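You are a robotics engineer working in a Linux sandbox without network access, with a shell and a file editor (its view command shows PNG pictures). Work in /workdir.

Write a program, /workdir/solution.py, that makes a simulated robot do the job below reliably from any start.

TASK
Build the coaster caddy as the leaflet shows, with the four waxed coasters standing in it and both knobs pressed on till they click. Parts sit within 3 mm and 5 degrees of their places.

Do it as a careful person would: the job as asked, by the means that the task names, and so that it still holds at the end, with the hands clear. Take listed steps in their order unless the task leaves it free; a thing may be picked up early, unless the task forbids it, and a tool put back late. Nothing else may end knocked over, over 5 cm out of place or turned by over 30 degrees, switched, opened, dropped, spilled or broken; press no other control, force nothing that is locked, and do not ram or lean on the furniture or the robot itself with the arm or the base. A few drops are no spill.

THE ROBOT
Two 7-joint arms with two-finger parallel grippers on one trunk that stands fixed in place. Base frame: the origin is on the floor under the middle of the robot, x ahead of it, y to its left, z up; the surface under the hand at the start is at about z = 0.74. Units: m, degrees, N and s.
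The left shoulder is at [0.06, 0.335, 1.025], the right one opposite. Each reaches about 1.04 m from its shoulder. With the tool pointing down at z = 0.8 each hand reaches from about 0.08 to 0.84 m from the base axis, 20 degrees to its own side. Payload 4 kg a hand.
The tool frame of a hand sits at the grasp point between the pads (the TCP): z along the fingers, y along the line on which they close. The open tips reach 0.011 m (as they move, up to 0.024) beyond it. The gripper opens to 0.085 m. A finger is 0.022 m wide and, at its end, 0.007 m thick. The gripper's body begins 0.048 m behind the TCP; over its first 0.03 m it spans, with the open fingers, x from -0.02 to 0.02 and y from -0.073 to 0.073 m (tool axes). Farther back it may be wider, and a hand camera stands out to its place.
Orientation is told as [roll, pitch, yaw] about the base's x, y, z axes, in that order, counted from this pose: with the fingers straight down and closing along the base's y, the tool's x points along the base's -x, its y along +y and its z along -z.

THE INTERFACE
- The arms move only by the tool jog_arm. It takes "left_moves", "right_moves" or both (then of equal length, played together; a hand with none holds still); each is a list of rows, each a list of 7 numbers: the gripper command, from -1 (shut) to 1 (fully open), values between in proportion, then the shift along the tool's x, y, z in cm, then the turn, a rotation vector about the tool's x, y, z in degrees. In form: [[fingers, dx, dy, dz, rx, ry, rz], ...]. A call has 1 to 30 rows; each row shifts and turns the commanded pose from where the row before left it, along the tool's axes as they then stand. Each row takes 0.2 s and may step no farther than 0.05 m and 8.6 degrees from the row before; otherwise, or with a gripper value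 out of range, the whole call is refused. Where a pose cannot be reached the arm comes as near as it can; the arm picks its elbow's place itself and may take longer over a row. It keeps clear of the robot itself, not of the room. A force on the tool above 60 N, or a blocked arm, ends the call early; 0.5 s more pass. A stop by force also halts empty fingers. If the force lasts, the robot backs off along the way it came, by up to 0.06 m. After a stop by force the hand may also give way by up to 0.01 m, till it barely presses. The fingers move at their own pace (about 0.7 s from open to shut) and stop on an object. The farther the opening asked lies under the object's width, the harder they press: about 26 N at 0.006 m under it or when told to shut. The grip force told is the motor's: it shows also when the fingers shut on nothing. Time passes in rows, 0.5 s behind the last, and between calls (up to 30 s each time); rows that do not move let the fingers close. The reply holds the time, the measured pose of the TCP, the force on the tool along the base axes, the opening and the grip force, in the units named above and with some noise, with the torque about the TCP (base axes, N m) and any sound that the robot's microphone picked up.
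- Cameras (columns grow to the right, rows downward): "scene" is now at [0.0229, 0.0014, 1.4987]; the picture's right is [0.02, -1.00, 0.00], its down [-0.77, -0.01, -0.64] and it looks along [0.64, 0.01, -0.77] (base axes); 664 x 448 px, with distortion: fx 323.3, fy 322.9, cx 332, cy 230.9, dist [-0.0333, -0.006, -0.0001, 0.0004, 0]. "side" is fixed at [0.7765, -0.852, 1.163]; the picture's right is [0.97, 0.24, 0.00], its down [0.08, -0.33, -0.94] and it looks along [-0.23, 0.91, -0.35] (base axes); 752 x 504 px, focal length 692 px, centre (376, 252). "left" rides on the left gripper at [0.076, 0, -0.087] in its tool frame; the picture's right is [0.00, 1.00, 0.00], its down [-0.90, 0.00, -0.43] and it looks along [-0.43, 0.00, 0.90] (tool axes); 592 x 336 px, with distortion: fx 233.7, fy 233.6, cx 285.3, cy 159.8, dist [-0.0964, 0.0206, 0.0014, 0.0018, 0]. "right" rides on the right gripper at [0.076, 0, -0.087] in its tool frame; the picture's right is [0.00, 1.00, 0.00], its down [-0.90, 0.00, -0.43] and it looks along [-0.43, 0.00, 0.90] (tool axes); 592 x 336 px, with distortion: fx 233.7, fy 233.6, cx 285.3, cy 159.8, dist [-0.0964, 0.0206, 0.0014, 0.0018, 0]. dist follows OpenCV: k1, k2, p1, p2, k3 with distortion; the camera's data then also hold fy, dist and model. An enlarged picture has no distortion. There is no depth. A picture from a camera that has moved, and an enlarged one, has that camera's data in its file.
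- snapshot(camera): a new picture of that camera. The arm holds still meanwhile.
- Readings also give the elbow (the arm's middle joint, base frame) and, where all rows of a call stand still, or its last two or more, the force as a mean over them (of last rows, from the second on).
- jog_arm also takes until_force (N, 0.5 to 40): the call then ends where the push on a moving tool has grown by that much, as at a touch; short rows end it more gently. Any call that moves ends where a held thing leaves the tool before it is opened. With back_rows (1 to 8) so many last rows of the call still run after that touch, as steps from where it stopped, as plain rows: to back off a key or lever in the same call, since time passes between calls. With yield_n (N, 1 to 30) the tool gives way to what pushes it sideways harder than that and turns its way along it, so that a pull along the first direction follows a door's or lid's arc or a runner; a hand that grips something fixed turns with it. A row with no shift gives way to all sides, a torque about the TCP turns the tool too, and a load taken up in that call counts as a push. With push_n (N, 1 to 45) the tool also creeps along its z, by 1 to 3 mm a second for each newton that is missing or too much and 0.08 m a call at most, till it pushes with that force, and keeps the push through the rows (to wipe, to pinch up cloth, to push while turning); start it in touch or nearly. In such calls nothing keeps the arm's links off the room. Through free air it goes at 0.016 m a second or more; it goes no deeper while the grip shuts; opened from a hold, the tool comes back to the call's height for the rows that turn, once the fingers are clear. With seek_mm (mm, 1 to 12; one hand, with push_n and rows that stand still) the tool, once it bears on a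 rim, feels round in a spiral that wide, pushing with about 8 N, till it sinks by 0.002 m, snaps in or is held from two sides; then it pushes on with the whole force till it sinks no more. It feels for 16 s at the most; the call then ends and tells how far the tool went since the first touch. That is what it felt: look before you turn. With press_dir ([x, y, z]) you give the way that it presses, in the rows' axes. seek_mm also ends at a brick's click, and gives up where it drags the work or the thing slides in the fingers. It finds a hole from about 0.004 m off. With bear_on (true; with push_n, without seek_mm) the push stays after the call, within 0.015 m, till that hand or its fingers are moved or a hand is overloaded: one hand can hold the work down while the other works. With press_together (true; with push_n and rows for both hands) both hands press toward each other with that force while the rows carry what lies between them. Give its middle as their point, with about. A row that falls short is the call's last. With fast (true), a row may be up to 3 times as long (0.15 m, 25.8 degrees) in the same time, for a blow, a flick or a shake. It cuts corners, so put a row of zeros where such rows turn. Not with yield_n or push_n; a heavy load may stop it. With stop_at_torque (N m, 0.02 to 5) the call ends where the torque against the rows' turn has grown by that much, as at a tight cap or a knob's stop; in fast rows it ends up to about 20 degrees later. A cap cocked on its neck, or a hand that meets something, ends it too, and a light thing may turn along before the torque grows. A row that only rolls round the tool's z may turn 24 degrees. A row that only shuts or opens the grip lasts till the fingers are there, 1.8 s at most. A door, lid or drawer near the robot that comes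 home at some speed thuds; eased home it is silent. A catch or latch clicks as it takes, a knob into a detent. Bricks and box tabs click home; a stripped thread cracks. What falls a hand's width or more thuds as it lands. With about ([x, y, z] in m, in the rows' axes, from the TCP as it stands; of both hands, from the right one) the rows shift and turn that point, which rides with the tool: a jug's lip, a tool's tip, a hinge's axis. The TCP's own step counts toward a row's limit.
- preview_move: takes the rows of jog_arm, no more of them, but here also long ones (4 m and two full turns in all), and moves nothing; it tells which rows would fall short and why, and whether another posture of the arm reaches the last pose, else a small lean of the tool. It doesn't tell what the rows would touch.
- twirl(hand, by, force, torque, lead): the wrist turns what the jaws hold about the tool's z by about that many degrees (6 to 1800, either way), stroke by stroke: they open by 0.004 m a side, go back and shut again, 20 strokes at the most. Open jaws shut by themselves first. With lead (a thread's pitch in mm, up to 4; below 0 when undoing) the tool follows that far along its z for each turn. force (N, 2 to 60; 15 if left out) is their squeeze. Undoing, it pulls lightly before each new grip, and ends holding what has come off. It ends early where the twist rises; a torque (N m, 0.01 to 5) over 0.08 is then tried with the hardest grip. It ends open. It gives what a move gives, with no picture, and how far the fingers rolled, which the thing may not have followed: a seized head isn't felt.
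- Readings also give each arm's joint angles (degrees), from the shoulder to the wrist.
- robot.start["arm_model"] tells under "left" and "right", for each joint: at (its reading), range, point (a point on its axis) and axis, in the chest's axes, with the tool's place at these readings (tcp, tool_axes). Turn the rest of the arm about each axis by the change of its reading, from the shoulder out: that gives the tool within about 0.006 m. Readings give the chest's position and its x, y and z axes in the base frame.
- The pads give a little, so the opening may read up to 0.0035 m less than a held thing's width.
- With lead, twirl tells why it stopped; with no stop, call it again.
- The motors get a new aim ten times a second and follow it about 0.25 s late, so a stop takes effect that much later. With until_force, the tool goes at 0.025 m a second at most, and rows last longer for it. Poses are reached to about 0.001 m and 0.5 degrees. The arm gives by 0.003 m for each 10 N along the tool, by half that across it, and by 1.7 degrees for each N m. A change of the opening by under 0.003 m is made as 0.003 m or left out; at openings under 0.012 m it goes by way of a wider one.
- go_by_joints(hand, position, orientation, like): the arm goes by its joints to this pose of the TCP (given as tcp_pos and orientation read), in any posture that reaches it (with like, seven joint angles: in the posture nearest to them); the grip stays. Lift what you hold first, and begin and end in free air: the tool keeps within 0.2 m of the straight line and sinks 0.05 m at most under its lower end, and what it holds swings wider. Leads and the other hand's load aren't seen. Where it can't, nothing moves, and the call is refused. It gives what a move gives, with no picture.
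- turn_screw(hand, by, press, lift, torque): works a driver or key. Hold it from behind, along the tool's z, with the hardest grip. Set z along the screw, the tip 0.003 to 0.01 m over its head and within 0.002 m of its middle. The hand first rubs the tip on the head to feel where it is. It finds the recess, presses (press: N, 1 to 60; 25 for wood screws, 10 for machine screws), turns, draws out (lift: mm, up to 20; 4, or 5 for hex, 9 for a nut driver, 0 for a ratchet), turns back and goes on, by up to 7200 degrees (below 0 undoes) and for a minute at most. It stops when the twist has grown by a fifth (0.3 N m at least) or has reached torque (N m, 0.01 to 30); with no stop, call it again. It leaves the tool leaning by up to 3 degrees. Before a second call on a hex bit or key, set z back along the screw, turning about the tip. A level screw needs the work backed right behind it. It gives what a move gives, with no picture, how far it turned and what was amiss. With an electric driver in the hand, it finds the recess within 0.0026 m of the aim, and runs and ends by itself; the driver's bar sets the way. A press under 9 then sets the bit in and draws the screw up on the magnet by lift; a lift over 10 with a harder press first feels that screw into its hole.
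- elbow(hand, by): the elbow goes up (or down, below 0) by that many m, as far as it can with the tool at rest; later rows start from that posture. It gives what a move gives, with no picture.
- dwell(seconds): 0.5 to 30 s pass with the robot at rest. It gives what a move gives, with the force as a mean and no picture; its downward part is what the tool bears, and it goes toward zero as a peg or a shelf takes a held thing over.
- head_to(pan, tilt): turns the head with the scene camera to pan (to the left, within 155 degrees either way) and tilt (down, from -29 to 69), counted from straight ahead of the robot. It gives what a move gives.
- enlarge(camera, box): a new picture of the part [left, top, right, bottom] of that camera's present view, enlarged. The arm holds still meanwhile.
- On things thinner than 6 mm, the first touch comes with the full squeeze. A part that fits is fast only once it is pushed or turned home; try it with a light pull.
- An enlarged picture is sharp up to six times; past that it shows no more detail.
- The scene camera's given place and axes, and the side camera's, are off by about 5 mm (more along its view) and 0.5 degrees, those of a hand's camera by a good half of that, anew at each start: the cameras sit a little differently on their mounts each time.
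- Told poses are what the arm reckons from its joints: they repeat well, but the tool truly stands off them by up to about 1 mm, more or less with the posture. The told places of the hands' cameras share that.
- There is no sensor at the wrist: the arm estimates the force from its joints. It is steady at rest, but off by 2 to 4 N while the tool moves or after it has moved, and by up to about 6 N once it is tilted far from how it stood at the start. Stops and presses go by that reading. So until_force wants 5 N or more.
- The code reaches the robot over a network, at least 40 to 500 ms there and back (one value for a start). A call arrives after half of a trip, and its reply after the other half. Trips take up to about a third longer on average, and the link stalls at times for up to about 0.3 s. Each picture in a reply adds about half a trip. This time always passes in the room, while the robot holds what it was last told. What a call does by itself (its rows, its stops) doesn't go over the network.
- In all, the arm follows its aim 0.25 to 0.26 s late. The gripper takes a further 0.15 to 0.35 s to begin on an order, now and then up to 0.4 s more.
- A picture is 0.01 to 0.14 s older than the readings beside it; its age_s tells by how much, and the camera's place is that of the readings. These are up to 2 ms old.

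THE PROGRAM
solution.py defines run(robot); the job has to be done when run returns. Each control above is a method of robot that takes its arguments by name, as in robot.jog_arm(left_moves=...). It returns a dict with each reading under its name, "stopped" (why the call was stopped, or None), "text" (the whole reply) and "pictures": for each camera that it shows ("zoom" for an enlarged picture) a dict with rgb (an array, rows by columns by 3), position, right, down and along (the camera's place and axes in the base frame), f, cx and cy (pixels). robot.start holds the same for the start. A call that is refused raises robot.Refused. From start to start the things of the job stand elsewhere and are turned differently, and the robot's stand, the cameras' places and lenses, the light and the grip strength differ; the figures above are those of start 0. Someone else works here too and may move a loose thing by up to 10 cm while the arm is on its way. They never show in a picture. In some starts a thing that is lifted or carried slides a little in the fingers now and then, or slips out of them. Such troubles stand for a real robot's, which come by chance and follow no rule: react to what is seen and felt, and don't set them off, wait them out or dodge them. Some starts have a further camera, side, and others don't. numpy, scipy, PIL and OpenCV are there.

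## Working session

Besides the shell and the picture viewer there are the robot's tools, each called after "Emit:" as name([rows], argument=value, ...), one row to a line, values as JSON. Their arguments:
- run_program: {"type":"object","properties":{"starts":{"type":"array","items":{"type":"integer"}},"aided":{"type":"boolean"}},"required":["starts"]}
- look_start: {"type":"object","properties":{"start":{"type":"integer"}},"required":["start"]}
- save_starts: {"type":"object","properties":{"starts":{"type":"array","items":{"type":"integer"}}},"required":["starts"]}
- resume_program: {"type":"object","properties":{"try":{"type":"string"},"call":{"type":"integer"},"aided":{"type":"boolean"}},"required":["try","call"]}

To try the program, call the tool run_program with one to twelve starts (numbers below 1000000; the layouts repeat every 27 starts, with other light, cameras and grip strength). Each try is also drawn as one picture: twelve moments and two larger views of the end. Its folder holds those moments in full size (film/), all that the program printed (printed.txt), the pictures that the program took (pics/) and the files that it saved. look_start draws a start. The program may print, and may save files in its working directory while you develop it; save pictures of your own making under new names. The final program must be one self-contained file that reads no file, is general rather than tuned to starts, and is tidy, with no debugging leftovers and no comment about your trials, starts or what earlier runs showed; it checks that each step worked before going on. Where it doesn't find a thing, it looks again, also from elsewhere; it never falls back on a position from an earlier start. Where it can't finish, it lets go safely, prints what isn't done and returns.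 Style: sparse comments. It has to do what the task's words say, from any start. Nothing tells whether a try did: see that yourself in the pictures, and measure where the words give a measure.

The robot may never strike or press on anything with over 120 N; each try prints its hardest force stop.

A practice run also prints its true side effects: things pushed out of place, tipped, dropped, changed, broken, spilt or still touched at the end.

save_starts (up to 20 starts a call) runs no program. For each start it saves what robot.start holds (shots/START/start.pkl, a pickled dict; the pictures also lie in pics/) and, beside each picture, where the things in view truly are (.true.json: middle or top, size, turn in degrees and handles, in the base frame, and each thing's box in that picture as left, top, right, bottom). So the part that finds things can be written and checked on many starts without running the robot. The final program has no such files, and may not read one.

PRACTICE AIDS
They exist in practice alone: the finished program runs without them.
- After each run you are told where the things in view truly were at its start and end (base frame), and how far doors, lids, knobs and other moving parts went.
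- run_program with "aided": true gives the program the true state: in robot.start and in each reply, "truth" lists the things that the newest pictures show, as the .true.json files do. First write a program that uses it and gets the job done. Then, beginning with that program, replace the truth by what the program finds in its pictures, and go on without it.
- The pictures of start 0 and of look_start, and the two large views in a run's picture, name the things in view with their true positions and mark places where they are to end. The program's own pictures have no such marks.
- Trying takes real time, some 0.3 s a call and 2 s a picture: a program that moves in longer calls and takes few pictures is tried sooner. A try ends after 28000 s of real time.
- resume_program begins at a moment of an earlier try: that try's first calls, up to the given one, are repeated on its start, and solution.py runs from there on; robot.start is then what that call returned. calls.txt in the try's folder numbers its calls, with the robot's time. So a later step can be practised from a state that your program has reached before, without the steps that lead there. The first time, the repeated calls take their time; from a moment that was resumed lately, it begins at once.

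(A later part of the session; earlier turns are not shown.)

```bash
cd /workdir; cat dev/p5_job.py
```

```text
# ---------------------------------------------------------------- the job

LOW_THINGS = slab(rectangle(100, 1100, -700, 500), 700, TABLE / MM + 12)


def raised(T, by):
    return shifted(T, by * UP)


def between_pads(G):
    """A part's pose in the tool frame, as flat jaws leave it."""
    G = G.copy()
    G[1, 3] = 0.0
    side = np.sign(G[1, 1])
    x = unit(G[:3, 0] * [1, 0, 1])
    G[:3, :3] = np.transpose([x, (0, side, 0), np.cross(x, (0, side, 0))])
    return G


@dataclass
class Plan:
    arm: Arm
    part: Part
    grip: Grip
    seat: np.ndarray  # the part on the base
    tilt: float
    cost: float

    def take(self):
        return self.part.T @ self.grip.rock @ self.grip.T


class Job:
    def __init__(self, robot):
        self.robot = robot
        self.arms = [Arm(robot, side) for side in ("left", "right")]
        self.bench = Bench()
        self.held = None  # (arm, part, the part's pose in the tool frame)

    # -------- moving

    def route(self, arm, A, B, body, obstacles, margin, from_here=True):
        """A path that rises from A, no higher than it must, and ends straight over B."""
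        obstacles = obstacles + self.bench.keep_off + LOW_THINGS
        for level in min(A[2, 3], B[2, 3]) + np.arange(0, 0.31, 0.025):
            start, end = (raised(T, max(0.0, level - T[2, 3])) for T in (A, B))
            across = arm.sweep(start, end, from_here)
            if all(clearance(body.moved(T), obstacles, margin) >= margin for T in [across[-1], start] + across[:-1]):
                return line(A, start, 0.02) + across
        return None

    def make_way(self, arm):
        for other in self.arms:
            if other is not arm:
                self.park(other)

    def travel(self, arm, B):
        self.make_way(arm)
        path = self.route(arm, arm.aim, B, hand_shape(OPEN), self.bench.things(), 0.03)
        if not path:
            raise Trouble("there is no free way for the hand")
        rise = sum(norm(T[:2, 3] - arm.aim[:2, 3]) < 1e-6 for T in path)
        self.move(arm, path[:rise])
        arm.command = 1.0
        self.move(arm, path[rise:])

    def move(self, arm, path, **options):
        stopped = arm.follow(path, **options)
        self.check_hold()
        if stopped:
            raise Trouble(f"the {arm.side} hand was stopped: {stopped}")

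    def park(self, arm):
        if gap(arm.T, arm.rest)[0] > 0.03:
            if self.bench.base is None:
                up = raised(arm.T, max(0.0, 1.08 - arm.T[2, 3]))
                path = line(arm.T, up, 0.03) + arm.sweep(up, arm.rest)
            else:
                path = self.route(arm, arm.T, arm.rest, hand_shape(arm.width), self.bench.things(), 0.03)
            if not path:
                raise Trouble("there is no free way for the hand")
            self.move(arm, path)

    def check_hold(self):
        if self.held and self.held[0].width < self.held[1].kind.width - 0.005:
            name, self.held = self.held[1].kind.name, None
            raise Trouble(f"the {name} slipped out")

    # -------- looking

    def overview(self, pan=-8, tilt=56):
        for arm in self.arms:
            self.park(arm)
        self.robot.head_to(pan=pan, tilt=tilt)
        whole = Picture(self.robot.snapshot(camera="scene")["pictures"]["scene"])
        corners = whole.project(np.array([(0.18, 0.38, TABLE), (0.18, -0.6, TABLE), (0.8, 0.45, 1.03), (0.95, -0.5, 1.0)]))
        box = np.clip([corners.min(0), corners.max(0)], 0, whole.size).astype(int).ravel().tolist()
        return Picture(self.robot.enlarge(camera="scene", box=box)["pictures"]["zoom"])

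    def survey(self):
        for arm in self.arms:
            arm.calibrate(Picture(self.robot.start["pictures"][arm.side], arm.T @ CAMERA))
        for pan, tilt in ((-8, 56), (5, 50), (-20, 62)):
            picture = self.overview(pan, tilt)
            if self.bench.lay_out(picture):
                self.bench.find_loose(picture, True)
                return
        raise Trouble("the kit wasn't found")

    # -------- planning

    def seat_choices(self, kind):
        seats = self.bench.free_seats(kind)
        done = [part.T for part in self.bench.fitted if part.kind is kind]
        if kind is COASTER:  # along the row, all facing one way
            seats = [min(seats, key=lambda S: min(gap(S, T)[0] for T in done))] if done else [seats[0], seats[-1]]
        for S, turn, tilt in product(seats, kind.turns, kind.tilts):
            seat = S @ pose(yaw=turn)
            yield seat, tilt, 5.0 * (kind is COASTER and bool(done) and gap(seat, done[0])[1] > 90) + abs(tilt) / 20

    def goal(self, plan, base):
        return base @ plan.seat @ pose(roll=plan.tilt)

    def room(self, T, opening, obstacles):
        """How much room the hand has at T and straight over it."""
        return min(clearance(hand_shape(opening).moved(raised(T, z)), obstacles, 0.012) for z in (0, 0.015, 0.035, 0.06, 0.1, 0.15))

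    def plans(self, part):
        """The ways to fit this part."""
        bench, kind = self.bench, part.kind
        around = bench.things(part) + bench.keep_off
        strain = lambda arm, T: max(arm.strain(T), arm.strain(raised(T, 0.08)))
        found = []
        for arm, grip in product(self.arms, kind.grips):
            take = part.T @ grip.rock @ grip.T
            cost = grip.cost + strain(arm, take) ** 2
            cost += gap(arm.T, take)[0] / 2 + abs(arm.winding(take) - 180 + arm.joints[6]) / 900
            for seat, tilt, seat_cost in self.seat_choices(kind) if strain(arm, take) <= 1.1 else []:
                plan = Plan(arm, part, grip, seat, tilt, cost + seat_cost)
                put = self.goal(plan, bench.base) @ grip.T
                plan.cost += strain(arm, put) ** 2 + abs(arm.winding(put) - arm.winding(take)) / 600
                if strain(arm, put) <= 1.1:
                    found.append(plan)
        rooms, best = {}, []
        for plan in sorted(found, key=lambda plan: plan.cost):
            if len(best) >= 6 and plan.cost > sorted(p.cost for p in best)[5]:
                break
            if plan.grip not in rooms:
                rooms[plan.grip] = self.room(plan.take(), kind.width + 0.016, around)
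            if rooms[plan.grip] > 0.001:
                room = self.room(self.goal(plan, bench.base) @ plan.grip.T, kind.width + 0.004, around)
                plan.cost += 3 * (1 - rooms[plan.grip] / 0.012) ** 2 + 3 * (1 - room / 0.012) ** 2
                best += [plan] if room > -0.004 else []
        return best

    def carry_route(self, plan, A, G, from_here):
        kind, bench = plan.part.kind, self.bench
        body = hand_shape(kind.width) + kind.shape.moved(G)
        B = raised(self.goal(plan, bench.base) @ inverse(G), kind.hover)
        path = self.route(plan.arm, raised(A, 0.03), B, body, bench.things(plan.part), 0.014, from_here)
        return path and line(A, raised(A, 0.03), 0.005) + path

    def choose(self, kind):
        parts = [part for part in self.bench.loose if part.kind is kind]
        if kind.wood == "pale":  # from the open end of their holder
            parts = [min(parts, key=lambda part: gap(part.T, self.bench.base)[0])]
        routed = []
        for plan in sorted((plan for part in parts for plan in self.plans(part)), key=lambda plan: plan.cost)[:20]:
            if len(routed) >= 3 and plan.cost > min(other.cost for other, _ in routed):
                break
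            on = self.carry_route(plan, plan.take(), inverse(plan.grip.T), False)
            if on:
                plan.cost += 2 * max(map(plan.arm.strain, on)) ** 2
                routed.append((plan, on))
        for plan, on in sorted(routed, key=lambda pair: pair[0].cost):
            arm, take = plan.arm, plan.take()
            self.make_way(arm)
            to = self.route(arm, arm.aim, raised(take, 0.06), hand_shape(OPEN), self.bench.things(), 0.03)
            if to and arm.can_follow(to + [take] + on + [self.goal(plan, self.bench.base) @ plan.grip.T]):
                return plan
        raise Trouble(f"the {kind.name} can't be reached")

    # -------- the steps

    def approach(self, kind):
        """Brings a hand over a part of this kind that it has just seen."""
        for _ in range(4):
            if not any(part.kind is kind for part in self.bench.loose):
                self.look_for(kind)
            plan = self.choose(kind)
            before = plan.part.T
            self.travel(plan.arm, raised(plan.take(), 0.06))
            if not self.bench.update(plan.arm.look(), plan.part):
                self.look_for_base()
            elif plan.part in self.bench.loose and gap(before, plan.part.T)[0] < 0.03:
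                around = self.bench.things(plan.part) + self.bench.keep_off
                if self.room(plan.take(), kind.width + 0.016, around) > 0.0:
                    return plan
        raise Trouble(f"no {kind.name} was found to take")

    def look_for(self, kind):
        self.bench.find_loose(self.overview(), True)
        if not any(part.kind is kind for part in self.bench.loose):
            raise Trouble(f"no {kind.name} was found")

    def look_for_base(self):
        if not self.bench.find_base(self.overview()):
            raise Trouble("the base wasn't found")
        self.bench.rough.add("base")

    def take(self, plan):
        arm, part = plan.arm, plan.part
        T = plan.take()
        arm.command = 2 * (part.kind.width + 0.016) / OPEN - 1
        over = raised(T, arm.T[2, 3] - T[2, 3])
        self.move(arm, line(arm.aim, over, 0.01) + [over] * 3)
        self.move(arm, line(over, T, 0.005), until_force=10)
        arm.grip(0.0)
        if not -0.004 < arm.width - part.kind.width < 0.002:
            raise Trouble(f"the fingers didn't close on the {part.kind.name}")
        self.bench.loose.remove(part)
        G = inverse(arm.T) @ part.T @ plan.grip.rock
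        if part.kind is KNOB:
            G[1, 3] = 0.0
        self.held = (arm, part, G if part.kind is KNOB else between_pads(G))

    def sight(self):
        """Measures the held part and the caddy in one picture."""
        arm, part, G = self.held
        picture = arm.look()
        self.check_hold()
        pad = pose((0, 0, 0.012), roll=90)
        shape, screens = part.kind.shape.moved(inverse(pad) @ G), self.bench.things()
        guess = fit(picture, [Guess(shape, arm.T @ pad, spread(2, 0.7, 0.4, 0.4, 0.3, 0 if part.kind is KNOB else 1.5))], screens, 0.003)
        self.held = (arm, part, inverse(arm.T) @ guess.T @ inverse(pad) @ G)
        if not self.bench.check_base(picture, guess.placed()):
            raise Trouble("the caddy isn't where it was")

    def seating(self, plan):
        """The tool pose that seats the held part."""
        arm, part, G = self.held
        goal = self.goal(plan, self.bench.base)
        T = goal @ inverse(G if part.kind is KNOB else between_pads(G))
        return shifted(T, goal[:3, 3] - (T @ G)[:3, 3])

    def line_up(self, plan):
        """Holds the part just over its seat; returns the aim that would seat it."""
        arm, kind = plan.arm, plan.part.kind
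        for _ in range(4):
            self.sight()
            hover = raised(self.seating(plan), kind.hover)
            distance, angle = gap(arm.T, hover)
            if distance < 0.006 and angle < 2:
                break
            over = raised(hover, max(0.0, arm.T[2, 3] - hover[2, 3]))
            self.move(arm, line(arm.aim, over, 0.01, 3) + [over])
            self.move(arm, line(over, hover, 0.005), until_force=8)
        near = raised(hover, -0.006)
        self.move(arm, line(arm.aim, near, 0.002, 0.5) + [near])
        miss = (self.goal(plan, self.bench.base) - arm.T @ self.held[2])[:3, 3]
        LOG("miss", miss * 1000)
        return shifted(arm.aim, miss)

    def lower(self, arm, T, force=9):
        """Goes over T and down till the part bears; returns how far short of T it is."""
        up = raised(arm.aim, 0.002)
        over = raised(T, up[2, 3] - T[2, 3])
        arm.follow([up, over, over] + line(over, raised(T, -0.002), 0.002), until_force=force)
        self.check_hold()
        LOG("short %.1f" % ((arm.T[2, 3] - T[2, 3]) * 1000))
        return arm.T[2, 3] - T[2, 3]

    def insert(self, plan):
        arm, kind = plan.arm, plan.part.kind
        for _ in range(3):
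            T = self.line_up(plan)
            axes = (self.bench.base @ plan.seat)[:3, :2] * MM
            if any(self.lower(arm, shifted(T, axes @ peck)) < kind.proud for peck in ((0, 0), *kind.pecks)):
                if kind is KNOB:
                    self.press(arm)
                return
            self.move(arm, line(arm.aim, raised(T, kind.hover), 0.004))
        raise Trouble(f"the {kind.name} didn't go home")

    def press(self, arm):
        for force in (12, 22, 30):
            if "snap" not in arm.reply["text"]:
                arm.follow(line(arm.aim, raised(arm.aim, -0.0004 * force), 0.001), until_force=force)
        return "snap" in arm.reply["text"]

    def let_go(self, plan):
        arm, part, _ = self.held
        self.held = None
        arm.grip(part.kind.width + (0.005 if part.kind is COASTER else 0.012))
        part.T = plan.seat
        self.bench.fitted.append(part)
        self.move(arm, line(arm.aim, raised(arm.aim, 0.07), 0.008))

    def confirm(self, plan):
        plan.arm.grip(0.05)
        picture = plan.arm.look()
        self.bench.check_base(picture)
        screens = self.bench.things("base") + self.bench.caddy(plan.part).moved(self.bench.base)
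        guess = Guess(plan.part.kind.shape, self.bench.base @ plan.seat, spread(0.7, 0.7, 4, 0.5, 1, 0.5))
        fit(picture, [guess], screens, 0.004)
        return guess

    def fit_one(self, kind):
        plan = self.approach(kind)
        self.take(plan)
        path = self.carry_route(plan, plan.arm.aim, self.held[2], True)
        if not path:
            raise Trouble(f"there is no free way for the {kind.name}")
        self.move(plan.arm, path)
        self.insert(plan)
        self.let_go(plan)
        self.confirm(plan)

    def build(self):
        self.survey()
        for kind in STEPS:
            while self.bench.free_seats(kind):
                self.fit_one(kind)
        for arm in self.arms:
            self.park(arm)


def run(robot):
    job = Job(robot)
    try:
        job.build()
    except Trouble as trouble:
        print("Not done:", trouble)
```

```bash
cd /workdir; cat dev/dbg.py dev/view.py dev/lg.sh dev/resume.sh dev/plan_test.py dev/h.py dev/x.sh
```

```text
# ---- development hooks (not part of the final program)
import pickle, time, traceback
_L = open("log.txt", "w")
_T0 = time.time()
np.set_printoptions(precision=2, suppress=True, linewidth=220)
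def LOG(*a):
    print("%4.0f" % (time.time() - _T0), *a, file=_L, flush=True)
def _show(v): return np.r_[v[:3] * 1000, np.degrees(v[3:])]
def _p(T): return "(%.1f %.1f %.1f | %s)" % (*(T[:3, 3] * 1000), np.round(Rotation.from_matrix(T[:3, :3]).as_euler("xyz", degrees=True), 1))
_N = [0, 0]
_JOB = [None]
class _Spy:
    def __init__(s, robot):
        s._r = robot; s.start = robot.start; s.Refused = robot.Refused; s.truth = robot.start.get("truth")
    def __getattr__(s, name):
        f = getattr(s._r, name)
        def call(**k):
            _N[0] += 1
            try:
                r = f(**k)
            except s.Refused as e:
                LOG("  #%d" % _N[0], name, "REFUSED", e); raise
            if name == "jog_arm":
                side = "left" if "left_moves" in k else "right"
                extra = {a: b for a, b in k.items() if not a.endswith("moves")}
                known = ("clock", "left_", "right_", "chest", "head", "left joints", "right joints")
                rest = [l for l in r["text"].split("\n") if l.strip() and not l.startswith(known) and not l.startswith("truth")]
                LOG("  #%d t%.0f" % (_N[0], r["clock"]), side[0], len(k[side + "_moves"]), extra or "", r[side + "_tcp_pos"], r[side + "_orientation"], "F", r[side + "_force"], "w", r[side + "_gripper_width"], "J", np.round(r[side + "_joint angles"]).astype(int), "STOP" if r["stopped"] else "", " ".join(rest)[:400])
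            elif name == "preview_move":
                LOG("  #%d" % _N[0], "preview", r["text"][:160].replace("\n", " "))
            elif name in ("snapshot", "enlarge"):
                s.truth = r.get("truth")
                LOG("  #%d" % _N[0], name, k.get("camera"))
            return r
        return call
def _wrap(cls, name, after):
    f = getattr(cls, name)
    def g(self, *a, **k):
        r = f(self, *a, **k); after(self, r, *a); return r
    setattr(cls, name, g)
def _state(tag, picture):
    job = _JOB[0]; b = job.bench
    st = dict(tag=tag, call=_N[0], data=picture.data, T=picture.T, hand=[(a.side, a.T, a.width) for a in job.arms], base=b.base, fixed=dict(b.fixed), rough=set(b.rough),
              loose=[(p.kind.name, p.T, p.rough) for p in b.loose], fitted=[(p.kind.name, p.T) for p in b.fitted],
              held=job.held and (job.held[0].side, job.held[1].kind.name, job.held[2]), truth=job.robot.truth)
    pickle.dump(st, open("p%03d.pkl" % _N[0], "wb"))
_wrap(Arm, "look", lambda s, r: _state(s.side, r))
_wrap(Job, "overview", lambda s, r, *a: _state("scene", r))
_wrap(Arm, "calibrate", lambda s, r, *a: LOG("calibrate", s.side, round(r, 2), _show(untwist(inverse(CAMERA) @ s.camera))))
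_wrap(Job, "choose", lambda s, r, *a: LOG("PLAN", r.part.kind.name, r.arm.side, "cost %.2f" % r.cost, "part", _p(r.part.T), "grip", _p(r.grip.T @ DOWN), "rock %.0f" % gap(r.grip.rock, np.eye(4))[1], "seat", _p(r.seat), r.tilt))
_fit = fit
def fit(picture, guesses, *a, **k):
    r = _fit(picture, guesses, *a, **k)
    import sys
    caller = sys._getframe(1).f_code.co_name
    if caller == "refit": caller = sys._getframe(2).f_code.co_name
    if caller not in ("detect", "<genexpr>"):
        LOG("    fit", caller, "sup %.2f n %d" % (r.support, r.seen), "chg", _show(r.change), "err", _show(r.error), _p(r.T))
    return r
def _truth(s, r, *a):
    for t in s.robot.truth or []:
        if "caddy" in t["name"] and "leaflet" not in t["name"] or "waxed" in t["name"]:
            b = s.bench.base
            if norm(np.array(t["centre"][:2]) - b[:2, 3]) < 0.09:
                LOG("      true", t["name"], np.round(apply(inverse(b), t["centre"]) * 1000, 1), "yaw", round(wrap(t["yaw"] - heading(b)), 1), "tilt", t["tilt"])
_wrap(Job, "confirm", _truth)
def _held_truth(s, r, *a):
    arm, part, G = s.held
    mid = {"end piece": 0.071, "rail": 0.011, "coaster": 0.0475, "handle bar": 0.006, "knob": 0.011}[part.kind.name]
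    c = apply(arm.T @ G, (0, 0, mid))
    ts = [t for t in s.robot.truth or [] if part.kind.name in t["name"]]
    if ts:
        t = min(ts, key=lambda t: norm(t["centre"] - c))
        LOG("      HELD true-believed", np.round((t["centre"] - c) @ (arm.T @ G)[:3, :3] * 1000, 1), "tilt", t["tilt"])
_wrap(Job, "sight", _held_truth)
_KINDS = {k.name: k for k in STEPS}
def _dump(job):
    b = job.bench
    pickle.dump(dict(base=b.base, fixed=b.fixed, rough=b.rough, keep_off=[(q.planes, q.wire) for q in b.keep_off.solids],
                     loose=[(p.kind.name, p.T, p.rough) for p in b.loose], fitted=[(p.kind.name, p.T) for p in b.fitted],
                     arms=[(a.camera, a.aim, a.command) for a in job.arms]), open("s%03d.pkl" % _N[0], "wb"))
    LOG("STATE at call", _N[0])
def _restore(job, st):
    b = job.bench
    b.base, b.fixed, b.rough, b.keep_off = st["base"], st["fixed"], st["rough"], Shape([Solid(*q) for q in st["keep_off"]])
    b.loose = [Part(_KINDS[n], T, r) for n, T, r in st["loose"]]; b.fitted = [Part(_KINDS[n], T) for n, T in st["fitted"]]
    for a, v in zip(job.arms, st["arms"]): a.camera, a.aim, a.command = v
_fit_one = Job.fit_one
def _fit_one2(self, kind):
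    _dump(self); return _fit_one(self, kind)
Job.fit_one = _fit_one2
_init = Job.__init__
def _init2(self, robot):
    _JOB[0] = self; _init(self, robot)
Job.__init__ = _init2
_tinit = Trouble.__init__
Trouble.__init__ = lambda s, *a: (LOG("TROUBLE", *a), _tinit(s, *a))[1]
_run = run
def run(robot):
    spy = _Spy(robot)
    _run(spy)
    if _JOB[0].bench.free_seats(KNOB) and spy.truth:
        for cam in ("left", "right", "scene"):
            r = spy.snapshot(camera=cam)
            LOG("FINAL", cam, [(t["name"], t["centre"], t.get("yaw"), t.get("tilt")) for t in r["truth"] if "caddy" in t["name"] or "waxed" in t["name"]])
    LOG("end")
# view.py RUN N [N...]: pictures with the believed world drawn in
exec(open('/workdir/dev/h.py').read())
def load(run,n):
    st=pickle.load(open(f'/workdir/runs/{run}/p{n:03d}.pkl','rb'))
    hand=total(hand_shape(w).moved(T) for s,T,w in st['hand'] if s==st['tag'])
    return st,Picture(st['data'],st['T'],hand)
def shapes_of(st):
    sh=[]
    if st['base'] is not None: sh.append((SHAPES['base']+total(SHAPES[n].moved(T) for n,T in st['fitted'])).moved(st['base']))
    sh.append(total(SHAPES[n].moved(T) for n,T,_ in st['loose'])+total(SHAPES[n].moved(T) for n,T in st['fixed'].items()))
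    if st['held']:
        T=[T for s,T,w in st['hand'] if s==st['held'][0]][0]; sh.append(SHAPES[st['held'][1]].moved(T@st['held'][2]))
    return sh
if __name__=='__main__':
    ims=[]; k=float(os.environ.get('K',2))
    for n in sys.argv[2:]:
        st,p=load(sys.argv[1],int(n)); ims.append(draw(p,[] if os.environ.get('RAW') else shapes_of(st),k=k))
    save('/workdir/tmp/o.png',ims,int(os.environ.get('C',1)))
#!/bin/sh
# compact view of a log: lg.sh RUN [from] [to]
sed -e 's/ J \[[^]]*\]//' -e 's/ err \[[^]]*\]//' -e 's/  */ /g' -e 's/, /,/g' /workdir/runs/$1/log.txt | sed -n "${2:-1},${3:-\$}p" | cut -c1-${W:-260}
#!/bin/sh
# resume.sh RUN CALL [extra file]: dev build that takes up the state saved at that call
cd /workdir; cat dev/p[0-9]_*.py dev/dbg.py > solution.py
python3 - $1 $2 >> solution.py <<'P'
import sys,base64
d=base64.b64encode(open('/workdir/runs/%s/s%03d.pkl'%(sys.argv[1],int(sys.argv[2])),'rb').read()).decode()
print('import base64\n_ST = pickle.loads(base64.b64decode("%s"))\n_N[0] = %d\nJob.survey = lambda self: _restore(self, _ST)'%(d,int(sys.argv[2])))
P
[ -n "$3" ] && cat $3 >> solution.py
python3 -m py_compile solution.py
exec(open('/workdir/dev/h.py').read())
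LOG=lambda *a: None
class Rb:
    Refused=KeyError
    def preview_move(s,**k): return {'text':''}
def world(n):
    tr=truth_of(n); r=Rb(); r.start=pickle.load(open(f'/workdir/shots/{n}/start.pkl','rb'))
    job=Job(r); b=job.bench
    g=lambda nm:[t for t in tr if t['name']==nm]
    base=g('caddy base'); co=g('waxed coaster'); en=g('caddy end piece')
    if not base or len(co)<4 or len(en)<2: return None
    c=np.mean([t['centre'] for t in co],0); e=np.mean([t['centre'] for t in en],0)
    yaw=np.degrees(np.arctan2(*(e-c)[1::-1]))
    b.base=pose((*base[0]['centre'][:2],.76),base[0]['yaw'])
    for name,p in (('rack',c),('stand',e)):
        b.fixed[name]=pose((*p[:2],.76),yaw+90); k,sl=HOLDERS[name]; b.loose+=[Part(k,b.fixed[name]@S) for S in sl]
    row=pose((*e[:2],TABLE),yaw)
    lf=g('coaster caddy leaflet')
    u=apply(inverse(row),lf[0]['centre']) if lf else (-.225,.2)
    b.fixed['leaflet']=row@pose((u[0],u[1]-0.0965,0))
    zones = [(165, 500, -220, 50, 16), (160, 500, 50, 200, 130), (190, 500, 160, 200, 420), (-600, 500, 320, 360, 600)]
    b.keep_off = total(slab(rectangle(*zone[:4]), 0, zone[4]) for zone in zones).moved(row)
    for nm,k in (('caddy rail',RAIL),('caddy handle bar',BAR),('caddy knob',KNOB)):
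        b.loose+=[Part(k,pose((*t['centre'][:2],TABLE),0 if k is KNOB else t['yaw'])) for t in g(nm)]
    for a in job.arms: a.T=a.aim=a.rest; a.joints=[0]*6+[180-a.winding(a.rest)]
    return job
if __name__=='__main__':
  for n in map(int,sys.argv[1:]):
    job=world(n)
    if not job: print(n,'no truth'); continue
    b=job.bench; out=[]; t=time.time()
    for kind in STEPS:
        while b.free_seats(kind):
            if not any(p.kind is kind for p in b.loose): out.append(kind.name[0]+'?'); break
            try: plan=job.choose(kind)
            except Trouble as e: out.append('**'+kind.name+'**'); b.fitted+=[Part(kind,S) for S in b.free_seats(kind)]; b.loose=[p for p in b.loose if p.kind is not kind]; break
            take=plan.take(); ar=b.things(plan.part)+b.keep_off; put=job.goal(plan,b.base)@plan.grip.T
            rk=gap(plan.grip.rock,np.eye(4))[1]
            out.append('%s%s%.1f[%d%s %d/%d]'%(kind.name[0].upper(),plan.arm.side[0],plan.cost,round(-np.degrees(np.arcsin(plan.grip.T[2,0]))),'r%d'%round(rk) if rk>1 else '',job.room(take,kind.width+.016,ar)*1000,job.room(put,kind.width+.004,ar)*1000))
            b.loose.remove(plan.part); plan.part.T=plan.seat; b.fitted.append(plan.part)
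    print(n,' '.join(out),'%.0fs'%(time.time()-t),flush=True)
exec(open('/workdir/dev/lib.py').read().replace('os.path.abspath(__file__)','"/workdir/dev/x"'))
#!/bin/sh
# x.sh FILE: the library plus an experiment
cd /workdir; cat dev/p[0-9]_*.py dev/dbg.py $1 > solution.py; python3 -m py_compile solution.py
```

```bash
cd /workdir; cat dev/lib.py; ls runs; ls runs/020_start7 | head -80; cat runs/020_start7/printed.txt | head
```

```text
import os,sys,pickle,json,time,glob
_d=os.path.dirname(os.path.abspath(__file__))
for _f in sorted(glob.glob(_d+'/p[0-9]_*.py')): exec(compile(open(_f).read(),_f,'exec'))
np.set_printoptions(precision=2,suppress=True,linewidth=200)
def draw(pic,shapes,screens=None,k=2,cols=((0,255,255),(255,0,255),(255,255,0))):
    im=cv2.resize(np.ascontiguousarray(pic.data['rgb']),None,fx=k,fy=k,interpolation=cv2.INTER_CUBIC)
    for i,s in enumerate(shapes):
        m=pic.visible(s,total(shapes[:i]+shapes[i+1:])+(screens or Shape()))
        if len(m):
            for u in pic.project(m['at']): cv2.circle(im,tuple(int(round(v*16)) for v in (u+.5)*k-.5),14,cols[i%len(cols)],-1,cv2.LINE_AA,4)
    return im
def save(name,ims,cols=2):
    h=max(i.shape[0] for i in ims); w=max(i.shape[1] for i in ims)
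    W=np.zeros((h*((len(ims)+cols-1)//cols),w*cols,3),np.uint8)
    for n,i in enumerate(ims): W[(n//cols)*h:(n//cols)*h+i.shape[0],(n%cols)*w:(n%cols)*w+i.shape[1]]=i
    cv2.imwrite(name,W[...,::-1])
def tcp(r,h):
    ro,pi,ya=r[h+'_orientation']; return pose(r[h+'_tcp_pos'],ya,pi,ro)@DOWN
def show(v): return np.r_[v[:3]*1000,np.degrees(v[3:])]
def truth_of(s):
    out=[]
    for f in sorted(glob.glob(f'/workdir/shots/{s}/pics/*.true.json')):
        for t in json.load(open(f))['things']:
            if not any(u['name']==t['name'] and u['centre']==t['centre'] for u in out): out.append(t)
    return out
def wire(im,pic,shape,k,col=(255,0,255)):
    for s in shape.solids:
        for u in pic.project(s.wire):
            if abs(u).max()<5000: cv2.circle(im,tuple(int(round(v)) for v in (u+.5)*k-.5),1,col,-1)
    return im
003_start1
004_start1
005_start1
006_start1
007_start1
008_start1
009_start1
010_start27
010_start48
011_start28
011_start29
011_start30
011_start31
011_start32
011_start33
011_start34
011_start35
011_start36
011_start37
011_start38
011_start39
012_start3
013_start3
014_start3
015_start3
016_start3
017_start3
017_start5
018_start3
019_start3
020_start10
020_start4
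020_start6
020_start7
020_start8
020_start9
calls.txt
film
film.png
log.txt
p005.pkl
p010.pkl
p016.pkl
p020.pkl
p028.pkl
p033.pkl
p039.pkl
p044.pkl
p051.pkl
p056.pkl
p063.pkl
p067.pkl
p082.pkl
p089.pkl
p094.pkl
p101.pkl
p105.pkl
p112.pkl
p117.pkl
p123.pkl
p128.pkl
p141.pkl
p150.pkl
p155.pkl
p161.pkl
p166.pkl
p180.pkl
p188.pkl
p193.pkl
p199.pkl
p204.pkl
p212.pkl
p217.pkl
p223.pkl
p228.pkl
p232.pkl
p240.pkl
p245.pkl
p252.pkl
p256.pkl
p263.pkl
p268.pkl
p274.pkl
p287.pkl
p292.pkl
p299.pkl
p303.pkl
p312.pkl
pics
printed.txt
s005.pkl
s028.pkl
s051.pkl
s089.pkl
s112.pkl
s150.pkl
s188.pkl
s212.pkl
s240.pkl
s263.pkl
s287.pkl
solution.py
```

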